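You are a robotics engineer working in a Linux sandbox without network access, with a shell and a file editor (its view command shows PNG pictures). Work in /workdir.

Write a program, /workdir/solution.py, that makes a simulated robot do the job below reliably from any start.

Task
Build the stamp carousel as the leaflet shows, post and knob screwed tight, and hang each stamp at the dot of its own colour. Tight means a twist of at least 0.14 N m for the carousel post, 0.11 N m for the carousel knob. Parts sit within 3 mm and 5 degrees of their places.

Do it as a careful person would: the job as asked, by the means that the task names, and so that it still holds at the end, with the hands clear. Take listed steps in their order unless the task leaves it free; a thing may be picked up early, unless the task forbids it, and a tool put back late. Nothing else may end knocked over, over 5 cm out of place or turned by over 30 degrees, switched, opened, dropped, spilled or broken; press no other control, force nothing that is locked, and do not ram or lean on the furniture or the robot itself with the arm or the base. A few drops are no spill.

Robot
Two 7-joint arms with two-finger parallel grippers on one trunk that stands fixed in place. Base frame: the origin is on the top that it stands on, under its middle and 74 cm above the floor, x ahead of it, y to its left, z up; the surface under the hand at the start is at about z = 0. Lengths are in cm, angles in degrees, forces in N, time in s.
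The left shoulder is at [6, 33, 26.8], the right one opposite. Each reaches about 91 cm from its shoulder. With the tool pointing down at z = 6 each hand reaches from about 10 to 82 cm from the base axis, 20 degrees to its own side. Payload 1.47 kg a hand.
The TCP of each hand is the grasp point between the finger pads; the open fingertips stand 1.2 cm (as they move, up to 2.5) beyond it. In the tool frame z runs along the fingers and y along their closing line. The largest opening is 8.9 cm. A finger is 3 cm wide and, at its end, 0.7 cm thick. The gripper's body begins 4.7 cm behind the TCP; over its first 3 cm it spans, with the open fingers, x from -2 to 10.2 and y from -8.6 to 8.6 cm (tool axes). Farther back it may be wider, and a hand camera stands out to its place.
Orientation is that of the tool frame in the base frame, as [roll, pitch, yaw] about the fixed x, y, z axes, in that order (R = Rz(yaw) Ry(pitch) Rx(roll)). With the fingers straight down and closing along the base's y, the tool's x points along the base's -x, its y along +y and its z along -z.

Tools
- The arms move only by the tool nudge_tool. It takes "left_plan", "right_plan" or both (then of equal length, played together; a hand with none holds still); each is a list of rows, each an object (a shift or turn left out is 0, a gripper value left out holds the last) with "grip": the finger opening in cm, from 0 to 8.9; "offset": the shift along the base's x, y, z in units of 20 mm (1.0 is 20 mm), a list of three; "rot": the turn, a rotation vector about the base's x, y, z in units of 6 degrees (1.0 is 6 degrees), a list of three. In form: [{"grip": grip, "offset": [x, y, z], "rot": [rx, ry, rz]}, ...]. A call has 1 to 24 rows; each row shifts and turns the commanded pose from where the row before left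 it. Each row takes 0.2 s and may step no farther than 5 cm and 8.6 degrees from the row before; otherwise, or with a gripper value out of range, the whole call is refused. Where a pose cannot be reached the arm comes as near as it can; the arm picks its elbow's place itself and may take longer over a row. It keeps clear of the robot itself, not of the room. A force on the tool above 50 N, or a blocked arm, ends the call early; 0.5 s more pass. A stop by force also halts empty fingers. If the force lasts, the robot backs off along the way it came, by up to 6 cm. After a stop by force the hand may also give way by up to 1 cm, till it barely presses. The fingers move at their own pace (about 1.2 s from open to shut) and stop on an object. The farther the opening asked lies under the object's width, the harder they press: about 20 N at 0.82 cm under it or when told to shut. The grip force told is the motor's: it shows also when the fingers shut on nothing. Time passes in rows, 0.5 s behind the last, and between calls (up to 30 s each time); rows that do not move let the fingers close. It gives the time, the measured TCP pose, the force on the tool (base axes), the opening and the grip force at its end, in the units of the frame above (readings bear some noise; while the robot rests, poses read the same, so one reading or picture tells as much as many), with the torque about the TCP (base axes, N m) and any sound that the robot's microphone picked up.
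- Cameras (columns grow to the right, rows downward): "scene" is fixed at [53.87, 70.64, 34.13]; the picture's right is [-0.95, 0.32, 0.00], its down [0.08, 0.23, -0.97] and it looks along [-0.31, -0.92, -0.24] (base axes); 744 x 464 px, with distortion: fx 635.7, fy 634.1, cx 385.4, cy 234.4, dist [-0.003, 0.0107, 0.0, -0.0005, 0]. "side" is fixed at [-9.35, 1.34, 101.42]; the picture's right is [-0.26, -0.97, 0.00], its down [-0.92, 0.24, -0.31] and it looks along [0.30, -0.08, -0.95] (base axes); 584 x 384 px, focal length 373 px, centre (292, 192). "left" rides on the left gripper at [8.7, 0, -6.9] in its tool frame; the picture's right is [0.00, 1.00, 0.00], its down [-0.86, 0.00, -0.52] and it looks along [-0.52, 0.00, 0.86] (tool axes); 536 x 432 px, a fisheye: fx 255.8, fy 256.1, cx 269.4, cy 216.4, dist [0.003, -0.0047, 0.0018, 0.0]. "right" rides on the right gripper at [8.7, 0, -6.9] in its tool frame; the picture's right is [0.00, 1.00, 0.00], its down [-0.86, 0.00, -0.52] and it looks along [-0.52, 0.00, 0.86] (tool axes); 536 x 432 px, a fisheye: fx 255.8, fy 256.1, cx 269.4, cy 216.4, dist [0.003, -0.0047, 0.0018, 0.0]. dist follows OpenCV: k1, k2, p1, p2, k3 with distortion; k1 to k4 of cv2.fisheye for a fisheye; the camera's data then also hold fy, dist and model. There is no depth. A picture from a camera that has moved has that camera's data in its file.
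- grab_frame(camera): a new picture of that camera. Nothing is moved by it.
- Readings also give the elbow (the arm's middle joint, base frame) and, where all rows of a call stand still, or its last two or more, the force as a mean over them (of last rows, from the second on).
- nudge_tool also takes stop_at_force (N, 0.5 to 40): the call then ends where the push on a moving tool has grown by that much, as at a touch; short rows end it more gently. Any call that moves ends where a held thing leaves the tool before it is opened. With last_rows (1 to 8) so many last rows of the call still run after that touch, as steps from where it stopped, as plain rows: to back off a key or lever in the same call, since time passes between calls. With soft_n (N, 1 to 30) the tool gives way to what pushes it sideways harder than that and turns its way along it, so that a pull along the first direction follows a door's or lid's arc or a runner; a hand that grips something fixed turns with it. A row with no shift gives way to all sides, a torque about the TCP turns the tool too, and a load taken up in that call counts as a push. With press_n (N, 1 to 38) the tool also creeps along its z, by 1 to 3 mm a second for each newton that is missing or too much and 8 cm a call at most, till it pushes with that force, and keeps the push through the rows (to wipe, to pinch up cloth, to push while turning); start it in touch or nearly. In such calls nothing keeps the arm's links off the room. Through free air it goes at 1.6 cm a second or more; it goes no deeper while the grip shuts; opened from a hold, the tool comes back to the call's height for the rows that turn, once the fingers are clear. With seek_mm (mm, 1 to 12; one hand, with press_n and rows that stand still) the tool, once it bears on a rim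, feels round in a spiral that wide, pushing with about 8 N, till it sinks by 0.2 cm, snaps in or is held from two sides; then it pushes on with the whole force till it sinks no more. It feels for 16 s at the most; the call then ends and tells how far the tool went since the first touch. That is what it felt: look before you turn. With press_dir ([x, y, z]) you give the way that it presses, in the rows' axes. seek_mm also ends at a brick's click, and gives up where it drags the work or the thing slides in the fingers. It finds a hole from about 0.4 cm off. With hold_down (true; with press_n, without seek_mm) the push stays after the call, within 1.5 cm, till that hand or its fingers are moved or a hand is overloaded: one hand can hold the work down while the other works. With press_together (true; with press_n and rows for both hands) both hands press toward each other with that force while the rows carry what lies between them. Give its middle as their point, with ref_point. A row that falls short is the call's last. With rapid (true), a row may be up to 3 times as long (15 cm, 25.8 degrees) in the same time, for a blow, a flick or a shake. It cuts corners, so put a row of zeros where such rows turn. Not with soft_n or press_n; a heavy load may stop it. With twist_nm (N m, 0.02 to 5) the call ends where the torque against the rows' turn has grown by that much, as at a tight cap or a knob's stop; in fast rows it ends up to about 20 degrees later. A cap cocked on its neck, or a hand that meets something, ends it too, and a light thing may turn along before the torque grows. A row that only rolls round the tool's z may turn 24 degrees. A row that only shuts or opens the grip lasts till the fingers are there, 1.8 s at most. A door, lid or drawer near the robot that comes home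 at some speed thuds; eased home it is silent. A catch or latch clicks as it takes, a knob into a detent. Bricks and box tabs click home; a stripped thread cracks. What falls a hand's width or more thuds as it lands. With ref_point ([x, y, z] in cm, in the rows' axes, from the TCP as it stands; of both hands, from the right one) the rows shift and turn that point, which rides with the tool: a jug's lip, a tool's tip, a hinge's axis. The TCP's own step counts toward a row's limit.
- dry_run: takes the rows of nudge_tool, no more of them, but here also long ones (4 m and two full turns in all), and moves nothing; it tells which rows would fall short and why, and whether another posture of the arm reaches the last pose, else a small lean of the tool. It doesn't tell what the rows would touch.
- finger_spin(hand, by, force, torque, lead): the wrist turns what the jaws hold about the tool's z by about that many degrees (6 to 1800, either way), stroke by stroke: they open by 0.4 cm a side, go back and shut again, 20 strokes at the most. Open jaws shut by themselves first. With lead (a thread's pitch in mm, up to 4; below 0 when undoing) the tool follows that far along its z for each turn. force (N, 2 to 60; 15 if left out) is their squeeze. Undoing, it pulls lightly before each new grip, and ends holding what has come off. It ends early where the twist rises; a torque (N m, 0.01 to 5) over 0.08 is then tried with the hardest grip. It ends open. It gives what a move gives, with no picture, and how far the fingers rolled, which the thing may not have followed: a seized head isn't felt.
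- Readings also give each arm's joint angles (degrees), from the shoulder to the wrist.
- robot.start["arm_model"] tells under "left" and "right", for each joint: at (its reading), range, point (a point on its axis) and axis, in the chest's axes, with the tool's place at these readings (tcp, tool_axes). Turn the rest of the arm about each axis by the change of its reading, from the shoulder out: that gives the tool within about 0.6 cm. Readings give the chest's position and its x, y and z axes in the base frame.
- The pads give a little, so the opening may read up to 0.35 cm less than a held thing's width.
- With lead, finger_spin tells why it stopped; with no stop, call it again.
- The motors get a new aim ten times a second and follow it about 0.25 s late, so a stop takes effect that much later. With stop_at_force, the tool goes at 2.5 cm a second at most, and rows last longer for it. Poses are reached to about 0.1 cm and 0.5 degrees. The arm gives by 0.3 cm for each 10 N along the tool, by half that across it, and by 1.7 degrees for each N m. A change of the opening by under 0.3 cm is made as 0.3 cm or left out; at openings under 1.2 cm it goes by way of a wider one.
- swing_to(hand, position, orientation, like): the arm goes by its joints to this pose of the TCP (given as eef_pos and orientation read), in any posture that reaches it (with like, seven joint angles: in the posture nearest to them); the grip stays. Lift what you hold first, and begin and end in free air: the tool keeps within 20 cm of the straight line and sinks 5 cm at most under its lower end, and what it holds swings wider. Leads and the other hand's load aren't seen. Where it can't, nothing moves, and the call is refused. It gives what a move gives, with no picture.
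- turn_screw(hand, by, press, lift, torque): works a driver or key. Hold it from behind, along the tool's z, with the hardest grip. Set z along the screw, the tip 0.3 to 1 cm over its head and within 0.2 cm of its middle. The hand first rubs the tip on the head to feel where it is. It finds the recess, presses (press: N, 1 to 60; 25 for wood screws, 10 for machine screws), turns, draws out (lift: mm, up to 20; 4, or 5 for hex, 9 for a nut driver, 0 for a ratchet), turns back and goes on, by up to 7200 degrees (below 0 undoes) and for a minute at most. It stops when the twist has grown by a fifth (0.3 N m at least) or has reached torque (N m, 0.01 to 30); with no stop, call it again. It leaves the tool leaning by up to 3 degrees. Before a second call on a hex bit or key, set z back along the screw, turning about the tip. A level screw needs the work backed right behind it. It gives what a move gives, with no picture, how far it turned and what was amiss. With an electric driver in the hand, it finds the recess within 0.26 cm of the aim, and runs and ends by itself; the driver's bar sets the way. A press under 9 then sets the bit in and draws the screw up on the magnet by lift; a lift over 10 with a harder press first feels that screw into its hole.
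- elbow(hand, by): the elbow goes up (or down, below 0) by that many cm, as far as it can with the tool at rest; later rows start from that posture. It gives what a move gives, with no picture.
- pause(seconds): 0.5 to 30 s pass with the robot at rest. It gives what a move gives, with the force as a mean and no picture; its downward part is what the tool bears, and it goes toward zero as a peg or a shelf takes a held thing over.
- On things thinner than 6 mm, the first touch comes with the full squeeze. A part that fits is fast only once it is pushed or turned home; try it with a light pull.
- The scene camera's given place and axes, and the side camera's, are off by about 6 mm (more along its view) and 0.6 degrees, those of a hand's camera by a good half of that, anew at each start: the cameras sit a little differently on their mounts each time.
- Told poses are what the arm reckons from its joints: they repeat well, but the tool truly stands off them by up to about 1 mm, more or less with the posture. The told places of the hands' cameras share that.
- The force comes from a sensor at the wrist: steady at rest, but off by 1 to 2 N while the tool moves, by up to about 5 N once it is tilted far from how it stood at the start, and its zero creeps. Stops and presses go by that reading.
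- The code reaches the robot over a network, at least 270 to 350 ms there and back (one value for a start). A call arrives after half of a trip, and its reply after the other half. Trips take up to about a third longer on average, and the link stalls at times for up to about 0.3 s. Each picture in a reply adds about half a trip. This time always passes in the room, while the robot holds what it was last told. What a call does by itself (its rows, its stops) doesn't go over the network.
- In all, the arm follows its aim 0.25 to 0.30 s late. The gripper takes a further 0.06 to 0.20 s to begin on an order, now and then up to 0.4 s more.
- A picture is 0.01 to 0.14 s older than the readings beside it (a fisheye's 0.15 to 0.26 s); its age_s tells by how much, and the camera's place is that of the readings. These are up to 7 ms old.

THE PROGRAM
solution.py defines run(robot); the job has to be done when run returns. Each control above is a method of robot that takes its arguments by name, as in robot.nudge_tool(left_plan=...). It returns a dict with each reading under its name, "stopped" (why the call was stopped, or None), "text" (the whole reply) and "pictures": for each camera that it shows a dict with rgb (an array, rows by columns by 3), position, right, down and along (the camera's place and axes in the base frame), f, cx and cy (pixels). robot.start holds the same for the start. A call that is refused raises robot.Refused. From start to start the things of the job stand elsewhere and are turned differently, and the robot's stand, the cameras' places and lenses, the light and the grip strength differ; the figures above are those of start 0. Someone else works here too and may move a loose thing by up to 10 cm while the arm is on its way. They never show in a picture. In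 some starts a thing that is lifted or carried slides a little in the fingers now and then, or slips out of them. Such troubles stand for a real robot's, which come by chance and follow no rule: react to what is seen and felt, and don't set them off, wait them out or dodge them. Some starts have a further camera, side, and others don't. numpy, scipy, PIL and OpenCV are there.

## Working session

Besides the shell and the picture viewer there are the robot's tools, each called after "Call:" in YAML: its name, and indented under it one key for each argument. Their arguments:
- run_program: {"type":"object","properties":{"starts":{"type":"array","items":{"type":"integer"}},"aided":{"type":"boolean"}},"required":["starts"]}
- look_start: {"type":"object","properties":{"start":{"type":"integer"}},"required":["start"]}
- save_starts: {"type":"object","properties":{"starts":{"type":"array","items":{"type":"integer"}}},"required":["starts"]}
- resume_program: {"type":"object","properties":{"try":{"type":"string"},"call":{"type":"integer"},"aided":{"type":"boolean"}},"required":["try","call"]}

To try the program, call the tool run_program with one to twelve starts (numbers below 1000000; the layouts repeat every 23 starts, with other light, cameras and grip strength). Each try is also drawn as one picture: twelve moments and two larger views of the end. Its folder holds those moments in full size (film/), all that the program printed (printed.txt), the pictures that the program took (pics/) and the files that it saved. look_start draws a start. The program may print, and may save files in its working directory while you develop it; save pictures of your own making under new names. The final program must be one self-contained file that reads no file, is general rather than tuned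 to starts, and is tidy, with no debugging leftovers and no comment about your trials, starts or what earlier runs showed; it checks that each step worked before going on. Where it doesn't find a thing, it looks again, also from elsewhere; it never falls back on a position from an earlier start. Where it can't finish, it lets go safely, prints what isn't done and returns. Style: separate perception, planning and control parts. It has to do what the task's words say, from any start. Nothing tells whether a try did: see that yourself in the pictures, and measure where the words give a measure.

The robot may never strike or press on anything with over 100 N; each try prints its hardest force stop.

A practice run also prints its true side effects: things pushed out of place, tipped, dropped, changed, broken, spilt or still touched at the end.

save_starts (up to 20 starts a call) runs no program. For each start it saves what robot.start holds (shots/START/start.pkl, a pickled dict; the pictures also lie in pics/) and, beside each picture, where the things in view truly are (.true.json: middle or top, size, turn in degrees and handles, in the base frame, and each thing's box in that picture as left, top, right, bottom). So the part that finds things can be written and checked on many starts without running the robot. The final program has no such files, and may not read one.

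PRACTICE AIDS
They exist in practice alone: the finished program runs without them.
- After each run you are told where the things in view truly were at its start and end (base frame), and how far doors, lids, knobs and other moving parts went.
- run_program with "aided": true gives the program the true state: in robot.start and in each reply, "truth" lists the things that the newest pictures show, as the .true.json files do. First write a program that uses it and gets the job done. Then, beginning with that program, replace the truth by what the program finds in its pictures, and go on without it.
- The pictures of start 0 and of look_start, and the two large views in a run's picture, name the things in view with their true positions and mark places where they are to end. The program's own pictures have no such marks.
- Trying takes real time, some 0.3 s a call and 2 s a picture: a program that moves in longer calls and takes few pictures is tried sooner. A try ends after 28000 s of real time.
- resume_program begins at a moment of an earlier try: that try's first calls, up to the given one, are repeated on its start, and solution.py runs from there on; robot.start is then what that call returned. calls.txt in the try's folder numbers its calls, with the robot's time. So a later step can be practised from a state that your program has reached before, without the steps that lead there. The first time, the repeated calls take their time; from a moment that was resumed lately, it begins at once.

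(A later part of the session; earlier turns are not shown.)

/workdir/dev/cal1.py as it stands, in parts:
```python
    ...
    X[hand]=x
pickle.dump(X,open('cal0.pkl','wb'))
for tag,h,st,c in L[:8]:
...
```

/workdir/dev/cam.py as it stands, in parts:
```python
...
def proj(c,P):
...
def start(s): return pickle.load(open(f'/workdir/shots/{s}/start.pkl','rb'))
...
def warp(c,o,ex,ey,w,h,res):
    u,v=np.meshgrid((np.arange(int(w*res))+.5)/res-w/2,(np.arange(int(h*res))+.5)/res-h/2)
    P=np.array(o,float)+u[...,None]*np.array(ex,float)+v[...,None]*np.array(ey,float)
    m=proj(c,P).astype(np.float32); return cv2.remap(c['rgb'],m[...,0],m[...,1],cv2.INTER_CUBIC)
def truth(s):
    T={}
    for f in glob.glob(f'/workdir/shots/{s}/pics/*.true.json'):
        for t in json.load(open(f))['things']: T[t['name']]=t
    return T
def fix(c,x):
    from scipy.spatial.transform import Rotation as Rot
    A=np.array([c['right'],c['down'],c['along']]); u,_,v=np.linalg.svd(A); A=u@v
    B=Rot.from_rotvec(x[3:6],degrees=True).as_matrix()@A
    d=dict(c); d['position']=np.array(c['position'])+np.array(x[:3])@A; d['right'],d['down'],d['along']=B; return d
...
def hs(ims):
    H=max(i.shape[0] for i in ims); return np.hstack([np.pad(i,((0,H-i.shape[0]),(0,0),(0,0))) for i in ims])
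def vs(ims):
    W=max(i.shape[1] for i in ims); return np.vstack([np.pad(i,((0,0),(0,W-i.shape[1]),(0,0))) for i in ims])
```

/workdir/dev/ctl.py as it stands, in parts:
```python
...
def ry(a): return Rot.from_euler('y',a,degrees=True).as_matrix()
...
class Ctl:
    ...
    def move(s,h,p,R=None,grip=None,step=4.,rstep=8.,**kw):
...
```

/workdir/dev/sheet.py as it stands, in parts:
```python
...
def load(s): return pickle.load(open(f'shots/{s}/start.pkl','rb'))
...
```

```bash
cd /workdir; cat > dev/kin.py <<'E'
import numpy as np
from scipy.spatial.transform import Rotation as Rot
class Chain:
    def __init__(self, model, chest):
        P=np.array(model['point'],float); A=np.array(model['axis'],float); tcp=np.array(model['tcp'],float); T=np.array(model['tool_axes'],float)
        for i in range(7):
            R=Rot.from_rotvec(-A[i]*model['at'][i],degrees=True).as_matrix()
            P[i+1:]=(P[i+1:]-P[i])@R.T+P[i]; A[i+1:]=A[i+1:]@R.T; tcp=R@(tcp-P[i])+P[i]; T=T@R.T
        self.P=P+chest; self.A=A/np.linalg.norm(A,axis=1)[:,None]; self.tcp=tcp+chest; self.T=Rot.from_matrix(T.T).as_matrix()
        self.lo,self.hi=np.array(model['range']).T
        self.K=np.array([np.cross(np.eye(3),a) for a in self.A])
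    def links(self,q):
        q=np.radians(np.atleast_2d(q)); n=len(q)
        R=np.empty((n,8,3,3)); t=np.empty((n,8,3)); R[:,0]=np.eye(3); t[:,0]=0
        for i in range(7):
            K=self.K[i]; r=np.eye(3)+np.sin(q[:,i,None,None])*K+(1-np.cos(q[:,i,None,None]))*(K@K)
            R[:,i+1]=R[:,i]@r; t[:,i+1]=t[:,i]+(R[:,i]-R[:,i+1])@self.P[i]
        return R,t
    def fk(self,q):
        R,t=self.links(q); return R[:,7]@self.tcp+t[:,7],R[:,7]@self.T
    def jac(self,q):
        R,t=self.links(q); p=R[:,7]@self.tcp+t[:,7]
        a=np.einsum('nkij,kj->nki',R[:,:7],self.A); o=np.einsum('nkij,kj->nki',R[:,:7],self.P)+t[:,:7]
        return p,R[:,7]@self.T,np.concatenate([np.cross(a,p[:,None]-o),a],2).transpose(0,2,1)
E
cat dev/ctl.py dev/kin.py > solution.py; cat >> solution.py <<'E'
import pickle
def run(robot):
    c=Ctl(robot); log=[]; rng=np.random.default_rng(0)
    K={h:Chain(robot.start['arm_model'][h],np.array(robot.start['chest position'])) for h in('left','right')}
    def swing(h,q):
        p,R=K[h].fk(q); t0=c.st['clock']
        try: c.st=robot.swing_to(hand=h,position=list(p[0]),orientation=list(Rot.from_matrix(R[0]).as_euler('xyz',degrees=True)),like=[float(a) for a in q])
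        except robot.Refused as e: print('refused',np.round(q),p.round(1),e); return False
        print(h,'dt %.1f'%(c.st['clock']-t0),np.round(q),(np.array(c.st[h+'_joint angles'])-q).round(1),(c.st[h+'_eef_pos']-p[0]).round(2),(K[h].fk(c.st[h+'_joint angles'])[0][0]-c.st[h+'_eef_pos']).round(2),c.st['stopped']); return True
    print(robot.dry_run(right_plan=[{'offset':[-10,3,-10]},{'offset':[-3,0,0]},{'offset':[-3,0,0]}]))
    swing('right',np.array([0,-20,0,110,0,20,0.]))
    print(c.st['text'])
    swing('right',np.array([-20,-10,0,110,60,-20,0.]))
    c.move('right',[52,-32,45],np.array([[0,0,-1],[.8,.6,0],[-.6,.8,0]]).T@ry(25)@np.diag([1,1,1]) if 0 else None)
    k=0
    while k<45:
        q=np.array([rng.uniform(-60,70),rng.uniform(-50,50),rng.uniform(-170,170),rng.uniform(60,150),rng.uniform(-170,170),rng.uniform(-60,120),rng.uniform(-170,170)])
        q0=np.array(c.st['left_joint angles']); Q=q0+np.linspace(0,1,20)[:,None]*(q-q0); p,R=K['left'].fk(Q)
        if p[1:,2].min()<min(36,p[0,2]-1) or p[-1,2]<40 or p[:,0].max()>55 or p[:,1].min()<-2 or p[:,1].max()>55 or p[:,0].min()<15: continue
        k+=1
        if swing('left',q):
            log.append((c.st,[robot.grab_frame(camera=n)['pictures'][n] for n in('scene','side','right')]))
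    pickle.dump(log,open('log.pkl','wb'))
E
cd dev; python3 -c "
from cam import *
from kin import *
d=start(0); K=Chain(d['arm_model']['right'],np.array(d['chest position']))
print(K.fk(d['right_joint angles']))
from scipy.optimize import least_squares
al=np.array([-.45,.87,.05]); al/=np.linalg.norm(al)
def f(q):
    p,R=K.fk(q); return np.r_[p[0]+R[0]@[8.7,0,-6.9]-[48,-15,48],30*(R[0]@[-.515,0,.857]-al),30*R[0,2,1],.01*(q-[0,0,0,110,0,0,0])]
q=least_squares(f,[-20,0,0,110,60,20,0]).x; print(q.round(),K.fk(q))
"
```

```text
(array([[ 40.31277919, -43.80105364,  30.2127355 ]]), array([[[-9.99998328e-01, -1.71958756e-03, -6.21794559e-04],
        [-1.72057601e-03,  9.99997252e-01,  1.59265326e-03],
        [ 6.19054144e-04,  1.59372044e-03, -9.99998538e-01]]]))
[ -21.   18.   29.  120.   97.  121. -126.] (array([[43.15334106, -5.60246173, 44.62861684]]), array([[[ 2.56668021e-01,  8.88071457e-01, -3.81379881e-01],
        [-4.94791722e-01,  4.59705069e-01,  7.37463491e-01],
        [ 8.30242542e-01, -5.79686108e-04,  5.57401996e-01]]]))
```

```bash
cd /workdir; python3 - <<'E'
import sys; sys.path.insert(0,'dev')
from cam import *
from kin import *
d=start(0); K=Chain(d['arm_model']['right'],np.array(d['chest position']))
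from scipy.optimize import least_squares
al=np.array([-.5,.87,.1]); al/=np.linalg.norm(al)
def f(q):
    p,R=K.fk(q); return np.r_[p[0]+R[0]@[8.7,0,-6.9]-[50,-28,46],30*(R[0]@[-.515,0,.857]-al),30*R[0,2,1],.01*(q-[0,0,0,110,0,0,0])]
q=least_squares(f,[-20,0,0,110,60,20,100]).x; print(q.round(),K.fk(q)[0])
s=open('solution.py').read()
a=s.index("    swing('right',np.array([-20"); b=s.index("    k=0")
s=s[:a]+f"    swing('right',np.array({q.round().tolist()}))\n"+s[b:]
s=s.replace("swing('right',np.array([0,-20,0,110,0,20,0.]))","swing('right',np.array([0,-20,0,110,0,50,0.]))")
open('solution.py','w').write(s)
E
```

```text
[-15.  10.   5.  79.  58. 126.  72.] [[ 45.02230626 -19.34847494  50.87192319]]
```

Call:
run_program:
  starts: [0]

```text
start 0: the program ran to its end; ended at 268 s after 180 calls; force stops 4, the hardest at 96 N; side effects: none; picture: runs/005_start0/film.png
truly, at the start (base frame, cm): carousel foot middle [36.2, -13.7, 1.4], turned -167.0 degrees; spacer tube middle [50.0, -21.6, 3.1], turned 51.0 degrees; large fork disc middle [42.9, 8.7, 1.1], turned -83.0 degrees; black knob stamp middle [30.0, 7.7, 3.4], turned 59.0 degrees; yellow knob stamp middle [15.8, 18.9, 3.4], turned -64.0 degrees; blue knob stamp middle [35.1, -25.2, 3.4], turned -2.0 degrees; orange knob stamp middle [21.8, 1.6, 3.4], turned -119.0 degrees; white knob stamp middle [20.0, -36.1, 3.4], turned -61.0 degrees; green knob stamp middle [41.0, -28.3, 3.4], turned -12.0 degrees; purple knob stamp middle [21.3, -21.3, 3.4], turned -135.0 degrees; red knob stamp middle [29.3, 16.4, 3.4], turned 70.0 degrees; small fork disc middle [43.5, -39.8, 1.1], turned -89.0 degrees; pink knob stamp middle [27.0, -35.1, 3.1], turned 7.0 degrees; teal knob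 stamp middle [19.0, -4.3, 3.1], turned 63.0 degrees; brown knob stamp middle [27.7, -40.1, 3.1], turned -174.0 degrees; grey knob stamp middle [8.2, 1.1, 3.1], turned -20.0 degrees
truly, at the end (base frame, cm): carousel foot middle [36.2, -13.7, 1.4], turned -167.0 degrees; spacer tube middle [50.0, -21.6, 3.1], turned 51.0 degrees; large fork disc middle [42.9, 8.7, 1.1], turned -83.0 degrees; black knob stamp middle [30.0, 7.7, 3.4], turned 59.0 degrees; yellow knob stamp middle [15.8, 18.9, 3.4], turned -64.0 degrees; blue knob stamp middle [35.1, -25.2, 3.4], turned -2.0 degrees; orange knob stamp middle [21.8, 1.6, 3.4], turned -119.0 degrees; white knob stamp middle [20.0, -36.1, 3.4], turned -61.0 degrees; green knob stamp middle [41.0, -28.3, 3.4], turned -12.0 degrees; purple knob stamp middle [21.3, -21.3, 3.4], turned -135.0 degrees; red knob stamp middle [29.3, 16.4, 3.4], turned 70.0 degrees; small fork disc middle [43.5, -39.8, 1.1], turned -89.0 degrees; pink knob stamp middle [27.0, -35.1, 3.1], turned 7.0 degrees; teal knob stamp middle [19.0, -4.3, 3.1], turned 63.0 degrees; brown knob stamp middle [27.7, -40.1, 3.1], turned -174.0 degrees; grey knob stamp middle [8.2, 1.1, 3.1], turned -20.0 degrees
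 66. 162. -17. -60.] [ 1.1  0.6  1.3  0.7 -7.3 -0.1  5.7] [ 0.06 -0.04 -0.03] [0.06 0.02 0.  ] None
left dt 5.3 [-46.  39.  84.  78.  70. 113.  -7.] [-0.2 -0.2 -0.1  0.2  0.2 -0.   0. ] [ 0.06 -0.01 -0.06] [-0.02 -0.01  0.04] None
left dt 4.2 [-46. -25.  39.  60.  62.  35.  48.] [ 2.3  9.8  5.8  2.4 -0.9 10.8 -6.9] [ 9.14 -1.21 -9.04] [-0.   -0.05 -0.02] stopped (left hand): the force on the tool passed its limit at 96 N (the readings are from after the stop); the commanded pose is now the measured one
left dt 4.3 [ 27. -45.  13. 108.   4. 116. 109.] [-1.4 -0.4  0.4  0.1  0.4 -0.1 -0.9] [ 0.03  0.01 -0.04] [0.01 0.02 0.06] None
left dt 6.2 [ 50.   8. -21.  74.  -3. -59.  -9.] [-2.5 -0.   3.3 -0.2  0.1  0.2 -0.7] [ 0.02 -0.03  0.04] [ 0.01 -0.    0.03] None
left dt 5.8 [  33.  -49.   -2.  108. -168.  -38.  142.] [-4.8  0.1 -0.5  0.4  8.  -0.8 -7. ] [0.01 0.01 0.04] [0.01 0.04 0.07] None
left dt 7.1 [ 21. -23.  51.  78. -63. 100. -92.] [ 0.5 -0.  -0.4  0.4 -0.3 -0.2  0.2] [ 0.06  0.03 -0.06] [0.03 0.   0.05] None
left dt 7.9 [  21.  -19.   20.   66. -143.   26.  170.] [ 2.8  0.4 -1.4 -0.  -0.8  0.5 -0.7] [ 0.04 -0.02  0.04] [-0.01 -0.03  0.  ] None
left dt 8.5 [  48.  -19.    6.  137. -108.  104. -123.] [-2.8  0.2  2.4 -0.2  0.4 -0.4  0.5] [ 0.04 -0.01 -0.04] [0.   0.02 0.06] None
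left dt 7.9 [ 50. -37. -20.  70.  77.  -1. 136.] [-1.2  0.5 -0.  -0.3  1.1  0.4 -0. ] [ 0.06 -0.05 -0.02] [ 0.02 -0.01  0.04] None
left dt 5.1 [ 43.  -6. -51.  92.  90. 113.  16.] [ 0.7  0.1 -0.8 -0.1  0.1  0.1  0.1] [ 0.05  0.03 -0.01] [ 0.01  0.01 -0.  ] None
left dt 5.3 [ -31.  -49.   14.  145.  132.   -2. -115.] [ 0.6  0.4 -0.8 -0.8  3.7 -0.6 -4.3] [ 0.03 -0.    0.02] [ 0.   -0.04 -0.05] None
left dt 7.3 [  3. -31.  16. 102. -62.  73. 118.] [-1.8 -0.4  0.7  0.3  0.9 -1.1 -0.3] [ 0.06  0.02 -0.06] [-0.03  0.02  0.06] None
left dt 5.8 [  41.  -48.  -44.  142. -120.   20.  -32.] [-1.   0.9  0.5 -0.3 -0.8 -1.   1.4] [ 0.02 -0.01  0.  ] [ 0.01 -0.01  0.03] None
left dt 4.3 [  10.  -34.   -7.   66. -154.  -18.  -41.] [-0.9 -0.1 -0.6  0.7  4.3  0.  -3.6] [ 0.02 -0.03 -0.01] [ 0.05 -0.03 -0.02] None
left dt 8.5 [ 45. -36. -15. 119. 144.  29. -61.] [-4.2  0.5  2.6  0.4 -0.8  1.3  2.8] [ 0.01  0.   -0.03] [-0.04 -0.01  0.07] None
left dt 5.6 [ -4. -22.   6.  65.  -2.  32.  86.] [-1.5 -0.1  0.7  0.3  1.  -0.4 -0.5] [ 0.02  0.04 -0.01] [ 0.04 -0.01 -0.01] None
left dt 4.1 [ 62. -12. -13.  62. -18. -27.  64.] [-3.3  0.2  1.6 -0.5 -0.9  0.3  2.6] [-0.02 -0.01  0.04] [-0.03  0.04  0.05] None
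```

```bash
cd /workdir; head -32 runs/005_start0/printed.txt | cut -c1-900 | grep -v "^\(left\|right\)_"; grep -n "stopped (\|refused" runs/005_start0/printed.txt | cut -c1-330; grep -B1 "stopped (" runs/005_start0/printed.txt | cut -c1-60
```

```text
{'stopped': None, 'text': "right hand would fall short: row 1, 2, 3 (row 1: the arm would meet the robot's body; short by 2.9 cm and 0.0 degrees; no clear posture reaches the last pose from here)", 'right hand would fall short': "row 1, 2, 3 (row 1: the arm would meet the robot's body; short by 2.9 cm and 0.0 degrees; no clear posture reaches the last pose from here)", 'pictures': {}}
right dt 4.2 [  0. -20.   0. 110.   0.  50.   0.] [-0.1  0.   0.1  0.1 -0.1 -0.2  0.1] [-0.    0.01 -0.02] [ 0.04 -0.02 -0.  ] None
clock: 4.2
chest position: [0.01, 0.0, 26.81]
chest axes: [[1.0, 0.0, 0.0], [0.0, 1.0, 0.0], [0.0, 0.0, 1.0]]
right dt 2.6 [-15.  10.   5.  79.  58. 126.  72.] [ 1.2 -0.1 -1.4  0.   0.1  0.  -0.2] [-0.01  0.01  0.01] [ 0.04 -0.   -0.01] None
left dt 4.3 [  15.  -31.    9.  107. -140.  117.   24.] [-3.6 -0.1  2.1 -0.3  1.9 -0.9  1.2] [-0.02 -0.02 -0.  ] [ 0.03 -0.04  0.  ] None
left dt 8.5 [-51. -48.  27.  77. 162. -41. -16.] [ 2.6  1.   1.7  0.5 -6.2 -0.6  4.3] [ 0.03  0.   -0.03] [0.06 0.06 0.01] None
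left dt 5.4 [  20.  -23.  -39.   76.   89.   94. -125.] [ 0.3 -0.3  0.1  0.4 -0.2 -0.4 -0.2] [ 0.03 -0.03 -0.03] [-0.03 -0.01  0.01] None
left dt 5.0 [ 69. -48. -44.  90. -32.  96. -21.] [-2.9  1.7 -0.3  0.5  2.5 -1.6 -1.8] [-0.01 -0.01 -0.05] [0.01 0.04 0.02] None
left dt 5.1 [  25.   -4.   22.   62.  -88.  115. -142.] [ 4.4  0.3 -3.8 -0.4 -0.6  0.4 -0.3] [ 0.03 -0.02  0.02] [-0.02  0.03  0.07] None
left dt 8.4 [-28. -46.  43. 110. -38.  72. 149.] [ 3.1  1.9 -0.5 -0.  -3.1  1.6  2.1] [-0.02 -0.   -0.04] [-0.   -0.01  0.03] None
left dt 6.2 [-55. -39.  -7. 125. 145.  93. 160.] [ 6.1 -0.5 -3.5 -0.4 -2.5 -2.2 -2.7] [-0.06 -0.01  0.01] [0.03 0.06 0.01] None
left dt 7.9 [  66.    7.  -32.   68. -105.  117.  157.] [-5.5  0.1  6.2 -0.6 -0.8  0.7 -0.2] [ 0.02 -0.01 -0.01] [ 0.03  0.01 -0.02] None
left dt 8.4 [ -28.  -27.   43.   71.  -98.  105. -130.] [ 1.   0.6  0.2 -0.3 -1.   0.7 -0.1] [-0.03 -0.04  0.03] [ 0.03 -0.01  0.04] None
left dt 6.9 [   1.  -14.    8.   63.  153.  -22. -141.] [  2.8  -5.1   1.    1.6 -35.3  12.2  11.6] [-8.32  0.36 11.1 ] [-0.06  0.02  0.05] stopped (left hand): the force on the tool passed its limit at 60 N (the readings are from after the stop); the commanded pose is now the measured one
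32:left dt 6.9 [   1.  -14.    8.   63.  153.  -22. -141.] [  2.8  -5.1   1.    1.6 -35.3  12.2  11.6] [-8.32  0.36 11.1 ] [-0.06  0.02  0.05] stopped (left hand): the force on the tool passed its limit at 60 N (the readings are from after the stop); the commanded pose is now the measured one
43:refused [ 23. -45. -22. 132. -17. -54. -46.] [[32.7 38.  83.7]] it found no way there; nothing moved
47:left dt 3.4 [-57.  47. 170.  71. -14. -35. -29.] [  2.2  -3.  -13.3   7.9  46.1  -6.2   8.2] [ 19.18 -20.48  -7.95] [ 0.04 -0.03  0.01] stopped (left hand): the force on the tool passed its limit at 72 N (the readings are from after the stop); the commanded pose is now the measured one
49:left dt 3.1 [ -53.   44.  139.   98. -162.   89.   61.] [  18.6    9.8   16.7  -20.2  204.4 -111.7 -129.2] [-2.95 -0.93  9.1 ] [-0.01 -0.09 -0.01] stopped (left hand): the force on the tool passed its limit at 62 N (the readings are from after the stop); the commanded pose is now the measured one
52:left dt 4.2 [-46. -25.  39.  60.  62.  35.  48.] [ 2.3  9.8  5.8  2.4 -0.9 10.8 -6.9] [ 9.14 -1.21 -9.04] [-0.   -0.05 -0.02] stopped (left hand): the force on the tool passed its limit at 96 N (the readings are from after the stop); the commanded pose is now the measured one
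left dt 8.4 [ -28.  -27.   43.   71.  -98.  105. -130.] [ 1.
left dt 6.9 [   1.  -14.    8.   63.  153.  -22. -141.] [  2
--
left dt 6.8 [-49.  43. 151.  81.  52. -46. -16.] [-1.7 -0.5 
left dt 3.4 [-57.  47. 170.  71. -14. -35. -29.] [  2.2  -3.
left dt 3.6 [-36.  49. 156.  72.  53. -18. -74.] [-0.6  3.1 
left dt 3.1 [ -53.   44.  139.   98. -162.   89.   61.] [  1
--
left dt 5.3 [-46.  39.  84.  78.  70. 113.  -7.] [-0.2 -0.2 
left dt 4.2 [-46. -25.  39.  60.  62.  35.  48.] [ 2.3  9.8 
```

```bash
cd /workdir/dev; python3 -c "
from cam import *
np.set_printoptions(precision=1,suppress=True,linewidth=150)
L=pickle.load(open('../runs/005_start0/log.pkl','rb'))
ims=[]
for i,(st,P) in enumerate(L):
    if st['stopped']:
        print(i,L[i-1][0]['left_eef_pos'],L[i-1][0]['left_joint angles'],'->',st['left_eef_pos'],st['left_orientation'],st['left_elbow'],st['left_joint angles'],st['left_contact_force'])
        ims.append(hs([P[1]['rgb'][...,::-1],P[2]['rgb'][...,::-1]]))
cv2.imwrite('../v/a.png',vs(ims))
"
```

```text
9 [21.58, 35.12, 92.28] [-27.2, -26.5, 43.6, 70.4, -98.6, 105.3, -130.1] -> [41.56, 32.07, 98.4] [-10.3, -49.5, -170.0] [1.41, 32.5, 56.19] [3.6, -18.9, 9.2, 64.3, 117.3, -9.8, -129.8] [-2.5, -0.9, -1.9]
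23 [45.54, 19.82, 91.62] [-50.8, 42.5, 151.0, 81.3, 52.3, -45.3, -14.2] -> [39.81, 29.79, 99.75] [36.9, 2.0, 68.3] [17.41, 45.6, 51.3] [-54.8, 43.9, 156.7, 79.0, 32.6, -41.7, -21.1] [-1.2, 1.5, -4.0]
25 [42.37, 19.22, 98.89] [-37.1, 51.7, 155.1, 75.7, 46.3, -20.7, -67.9] -> [42.14, 19.21, 98.74] [26.5, -23.8, 71.9] [24.21, 42.99, 48.0] [-34.6, 53.6, 156.1, 77.7, 42.2, -22.2, -68.6] [-4.2, 3.2, -10.0]
28 [37.85, 10.76, 67.12] [-46.4, 38.4, 84.3, 77.7, 70.6, 113.3, -6.8] -> [49.76, 10.79, 89.81] [87.8, -13.3, 50.8] [5.71, 27.69, 56.11] [-43.6, -14.8, 44.4, 62.9, 60.6, 45.7, 40.6] [1.3, 0.9, -3.2]
```

View /workdir/v/a.png

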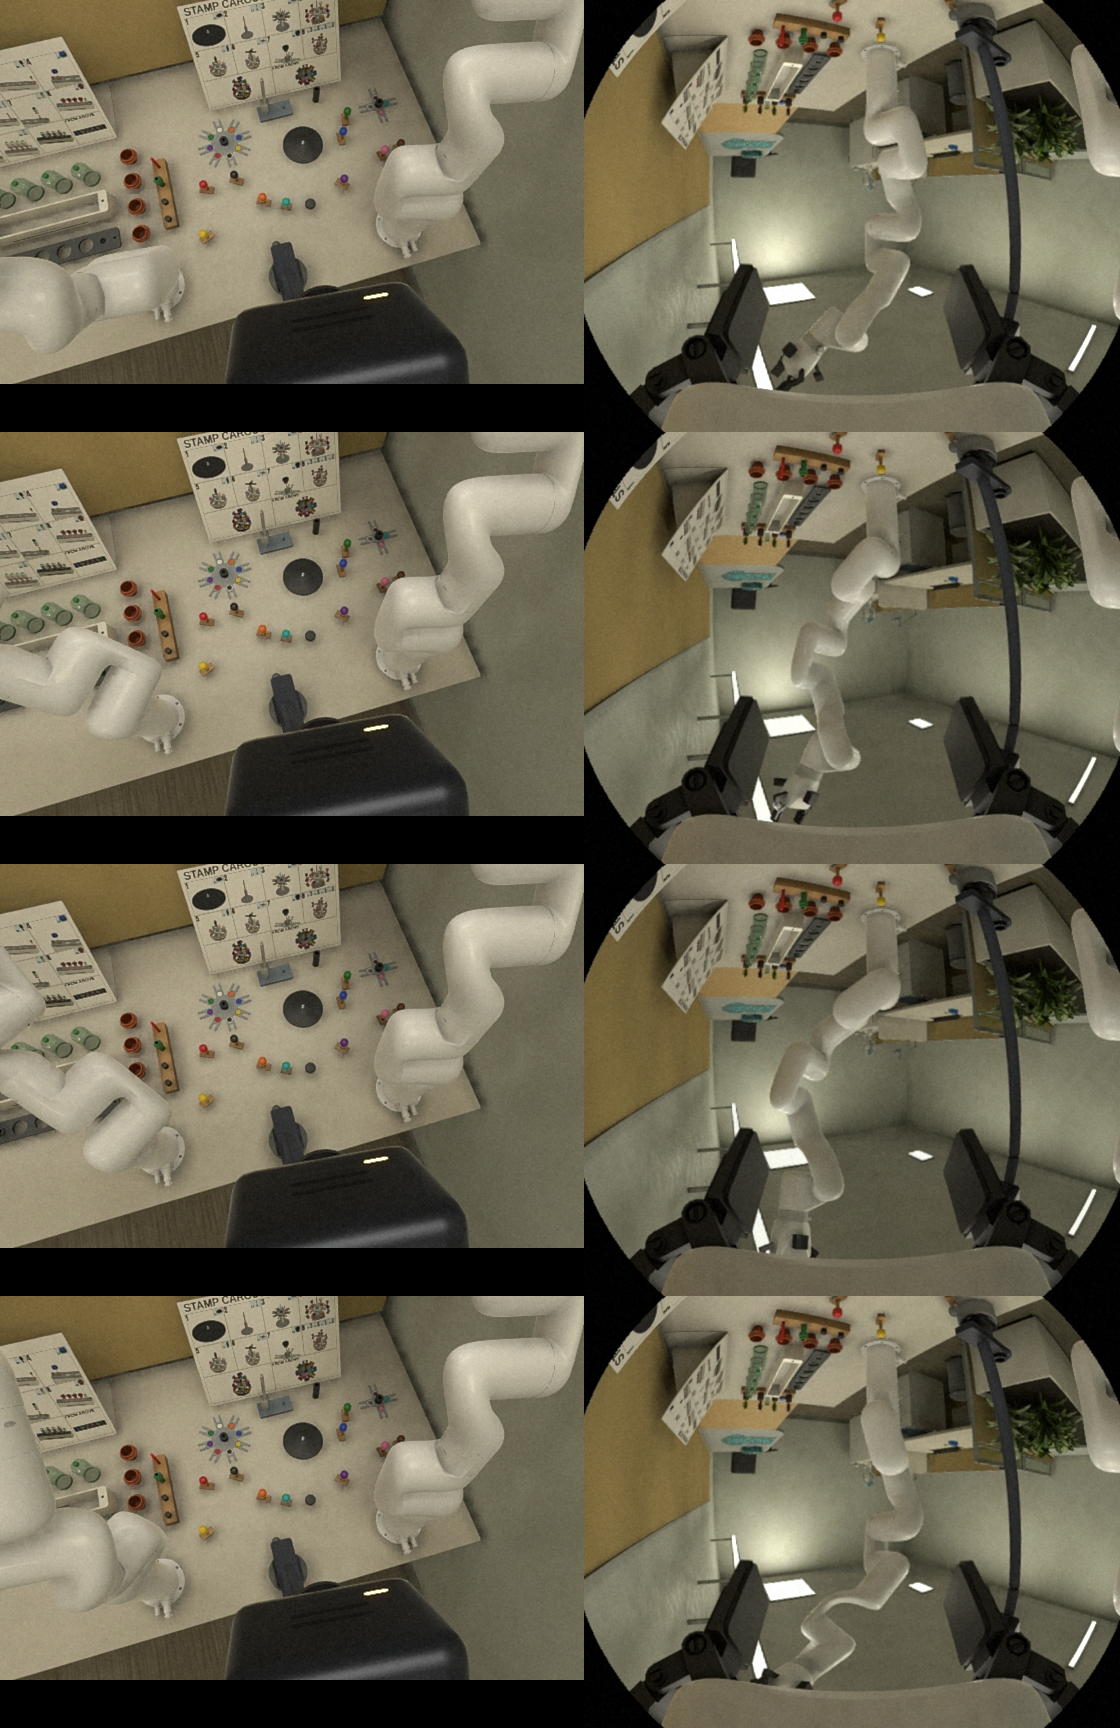

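```bash
cd /workdir/dev; cat > carve.py <<'E'
from cam import *
from kin import *
L=pickle.load(open('../runs/005_start0/log.pkl','rb')); X=pickle.load(open('cal0.pkl','rb'))
d=start(0); K=Chain(d['arm_model']['left'],np.array(d['chest position']))
sh=K.P[0]
views=[]
for k in (1,2):
    S=np.array([cv2.GaussianBlur(P[k]['rgb'],(0,0),.8) for st,P in L]).astype(np.float32); bg=np.median(S,0)
    for (st,P),im in zip(L,S):
        g=np.median(im.reshape(-1,3)/(bg.reshape(-1,3)+1),0)
        df=np.abs(im/g-bg).max(2); m=cv2.morphologyEx((df>9).astype(np.uint8),cv2.MORPH_CLOSE,np.ones((5,5)))
        c=fix(P[k],X['right']) if k==2 else P[k]
        views.append((c,m,st['left_joint angles'],k))
boxes={1:(-10,10,-14,14,-14,10),2:(-10,10,-14,14,-8,24),3:(-10,14,-14,14,16,38),4:(-6,14,-14,14,22,52),5:(-10,6,-14,14,44,70),6:(-18,6,-14,14,56,75)}
out=[];V={}
for l,b in boxes.items():
    G=np.stack(np.meshgrid(np.arange(b[0],b[1],.5),np.arange(b[2],b[3],.5),np.arange(b[4],b[5],.5),indexing='ij'),-1)
    n=np.zeros(G.shape[:3]); h=n.copy()
    for c,m,q,k in views:
        R,t=K.links(q); W=(G+sh)@R[0,l].T+t[0,l]; uv=proj(c,W).round().astype(int)
        ok=(uv[...,0]>=0)&(uv[...,0]<m.shape[1])&(uv[...,1]>=0)&(uv[...,1]<m.shape[0])&((W-c['position'])@c['along']>5)
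        if k==2: ok&=(uv[...,1]<265)|((abs(uv[...,0]-269)<85)&(uv[...,1]<375))
        u=np.clip(uv[...,0],0,m.shape[1]-1); v=np.clip(uv[...,1],0,m.shape[0]-1)
        n+=ok; h+=ok*m[v,u]
    f=h/(n+1); V[l]=(G,f)
    for ax in (0,1):
        im=(np.clip((f.max(ax)-.4)/.6,0,1)*255).astype(np.uint8).T[::-1]; im=cv2.cvtColor(cv2.resize(im,None,fx=6,fy=6),cv2.COLOR_GRAY2BGR)
        x0=b[2] if ax==0 else b[0]
        for x in range(-20,21,5):
            for z in range(-15,80,5): cv2.circle(im,(int((x-x0)*12),int((b[5]-z)*12)),3 if x==0 else 1,(0,0,255),-1)
        cv2.putText(im,f'{l} {"yx"[ax]} top{b[5]}',(2,14),0,.5,(0,255,0)); out.append(im)
cv2.imwrite('../v/a.png',vs([hs(out[:6]),hs(out[6:])]))
E
python3 carve.py
```

```text
(no output)
```

View /workdir/v/a.png

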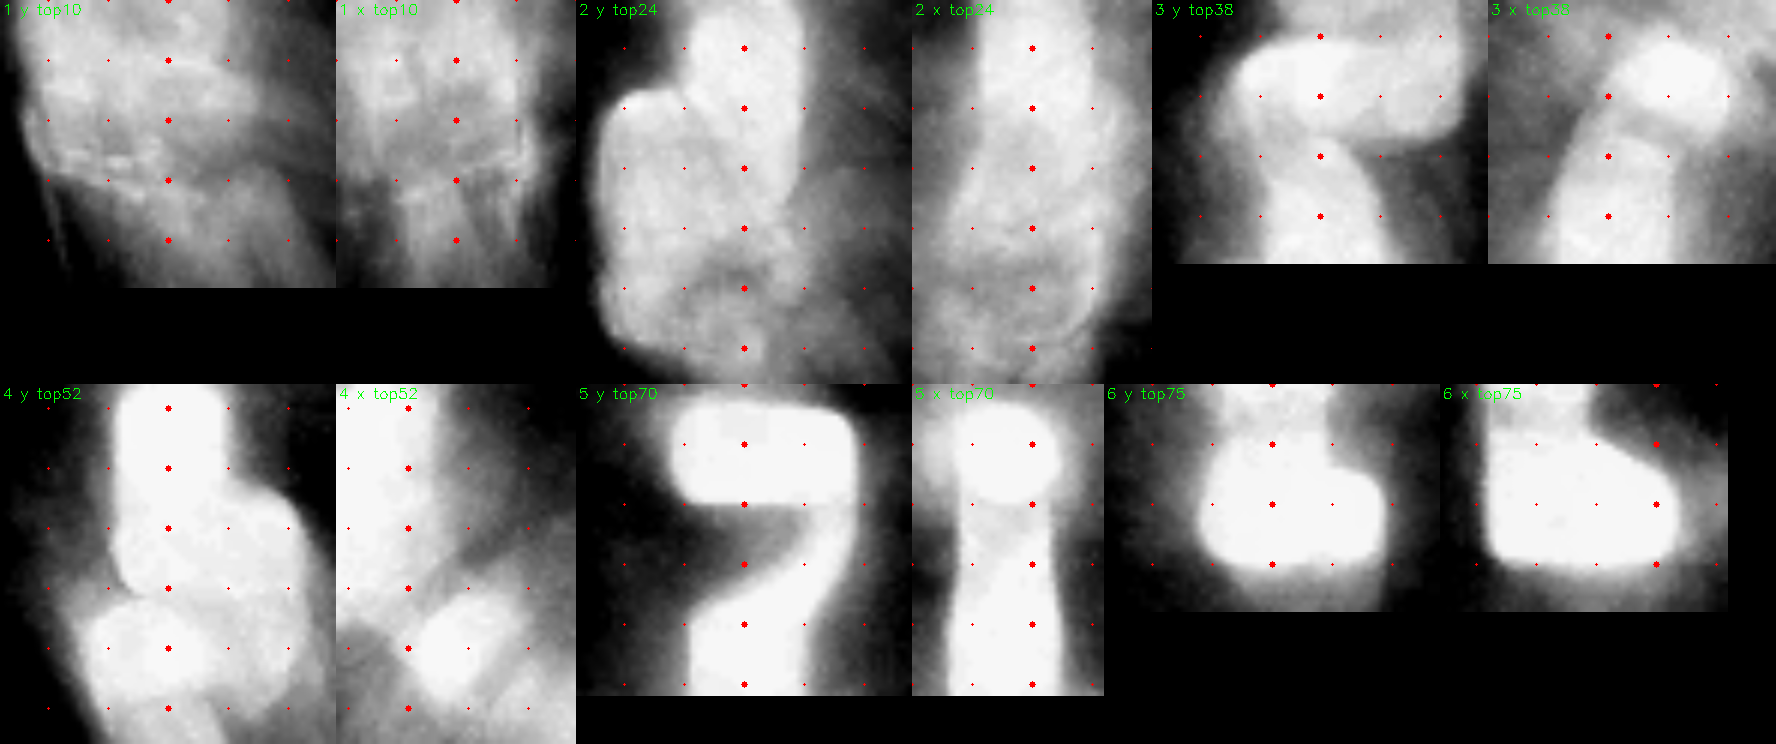

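```bash
cd /workdir/dev; cat > ovl.py <<'E'
from cam import *
from kin import *
LINKS=[(0,(0,0,-25),(0,0,-11),4.8),(1,(0,0,-10),(0,3,-1),4.9),(2,(0,-7,0),(0,-7,11.5),4.9),(2,(0,-7,11.5),(0,0,11.5),4.8),(2,(0,0,11.5),(0,0,19),4.8),
(3,(0,0,19),(5.25,-2.5,29.3),4.7),(4,(5.25,7,29.3),(-2.5,7,38.5),4.7),(4,(-2.5,7,38.5),(-2.5,0,38.5),4.7),(4,(-2.5,0,38.5),(-2.5,0,49),4.7),
(5,(-2.5,1,51),(-2.5,6,62),3.9),(6,(-2.5,5,63.5),(-2.5,-2,63.5),4.3),(6,(-2.5,-1,63.5),(-10.1,0,63.5),4.3),(6,(-10.1,0,63.5),(-10.1,0,71),4.3)]
def sph(im,c,p,r,col):
    d=p-c['position']; n=np.linalg.norm(d); d=d/n
    if d@c['along']<.3: return
    a=np.cross(d,[0,0,1.]); a/=np.linalg.norm(a); b=np.cross(d,a); t=np.linspace(0,6.283,30)[:,None]
    cv2.fillPoly(im,[(proj(c,p+r*(np.cos(t)*a+np.sin(t)*b))*2).astype(np.int32)],col)
def draw(c,d,hands=('left','right'),K=None):
    im=cv2.resize(c['rgb'][...,::-1],None,fx=2,fy=2).copy()
    def cap(caps,col):
        m=np.zeros(im.shape[:2],np.uint8)
        for a,b,r in caps:
            for s in np.linspace(0,1,20): sph(m,c,np.array(a)*(1-s)+np.array(b)*s,r,255)
        cv2.drawContours(im,cv2.findContours(m,cv2.RETR_LIST,cv2.CHAIN_APPROX_NONE)[0],-1,col,1)
    for h in hands:
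        k=K or Chain(d['arm_model'][h],np.array(d['chest position'])); R,t=k.links(d[h+'_joint angles'])
        cap([(R[0,l]@(k.P[0]+a)+t[0,l],R[0,l]@(k.P[0]+b)+t[0,l],r) for l,a,b,r in LINKS],(0,0,255))
    cap([((0,0,2),(0,0,6),4.7),((5,0,10.5),(-7,0,10.5),3),((0,0,11),(-19,0,85),2.2)],(0,255,0))
    return im
if __name__=='__main__':
    ims=[]
    for s,n in [(0,'scene'),(17,'side'),(14,'scene'),(18,'side')]:
        d=start(s); ims.append(cv2.resize(draw(d['pictures'][n],d),(900,580),interpolation=cv2.INTER_AREA))
    L=pickle.load(open('../runs/005_start0/log.pkl','rb')); d=start(0); K=Chain(d['arm_model']['left'],np.array(d['chest position']))
    cv2.imwrite('../v/a.png',vs([hs(ims[:2]),hs(ims[2:]),hs([draw(L[i][1][2],L[i][0],['left'],K)[:720,330:930] for i in (0,5,28)])]))
E
python3 ovl.py
```

```text
(no output)
```

View /workdir/v/a.png

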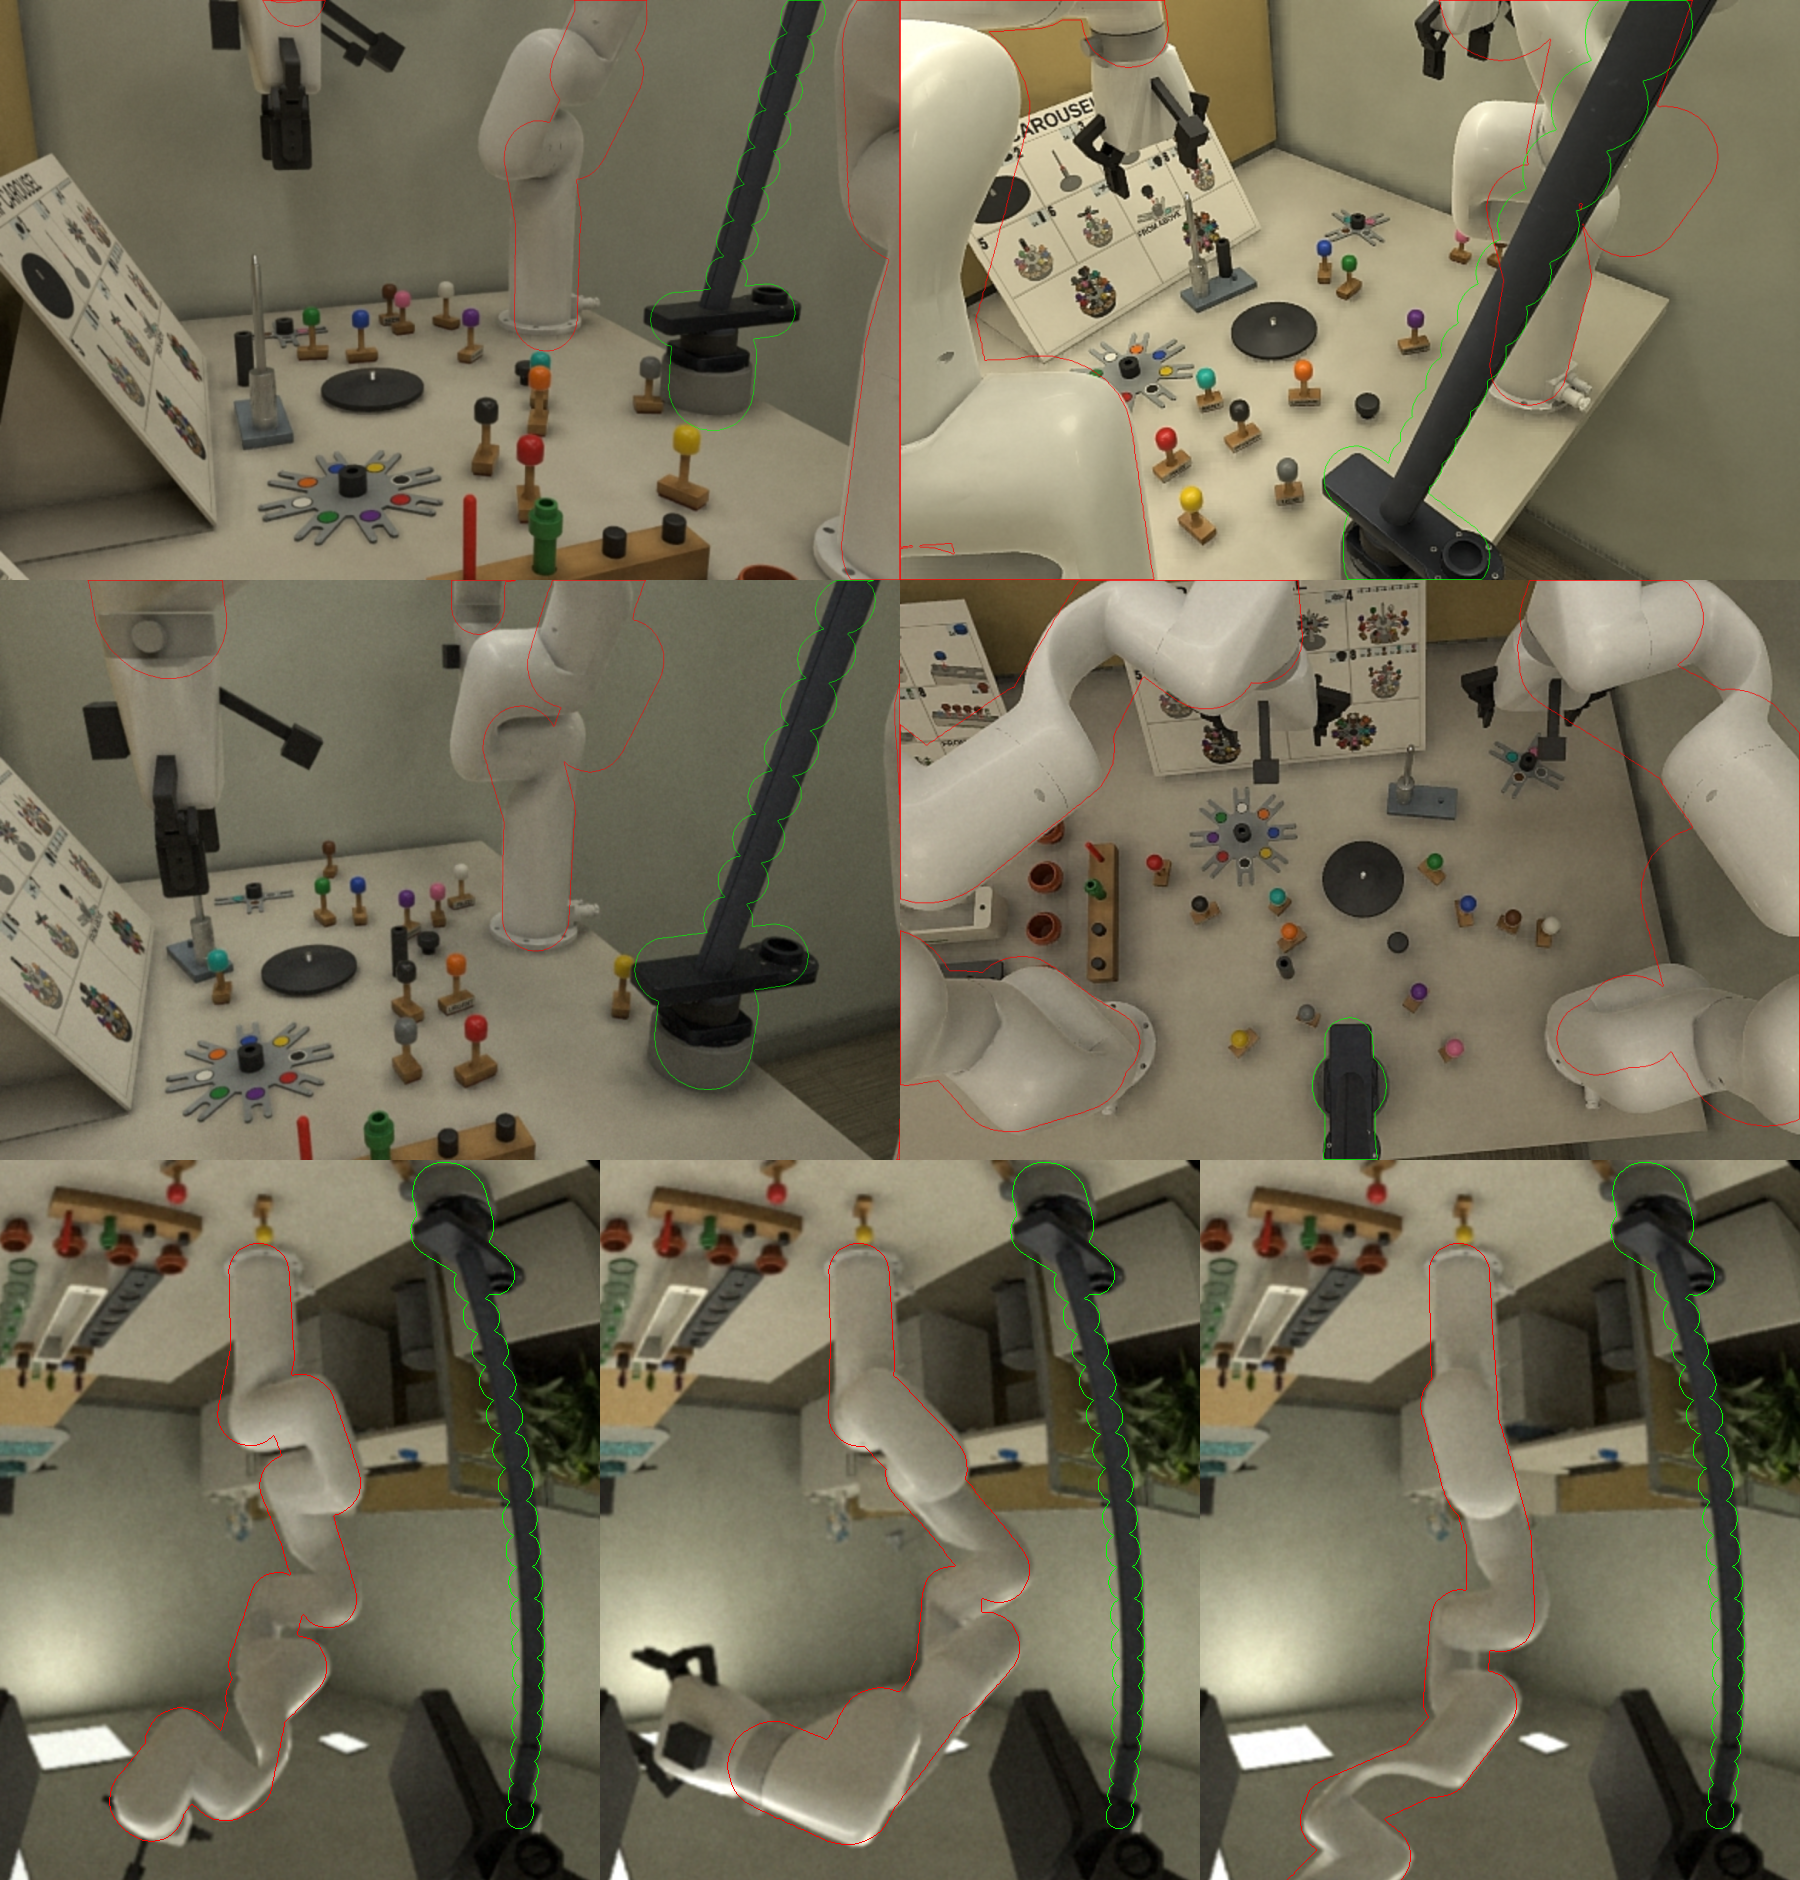

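```bash
cd /workdir/dev; python3 -c "
from cam import *
ims=[]
for s in range(23):
    d=start(s); P=d['pictures']; T=truth(s)
    c=P['side'] if s not in(15,) else P['scene']
    im=np.clip(warp(c,[38,-18,0],[0,-1,0],[-1,0,0],130,95,3.6)[...,::-1]*1.2,0,255).astype(np.uint8).copy()
    for x in range(0,81,10):
        for y in range(-80,41,10): cv2.circle(im,(int((-18-y+65)*3.6),int((38-x+47.5)*3.6)),3 if (y==0 or x==50) else 1,(255,0,0),-1)
    cv2.putText(im,str(s),(5,25),0,.9,(0,0,255),2); ims.append(im)
ims.append(im*0)
cv2.imwrite('../v/a.png',vs([hs(ims[i:i+4]) for i in range(0,24,4)]))
"
```

```text
(no output)
```

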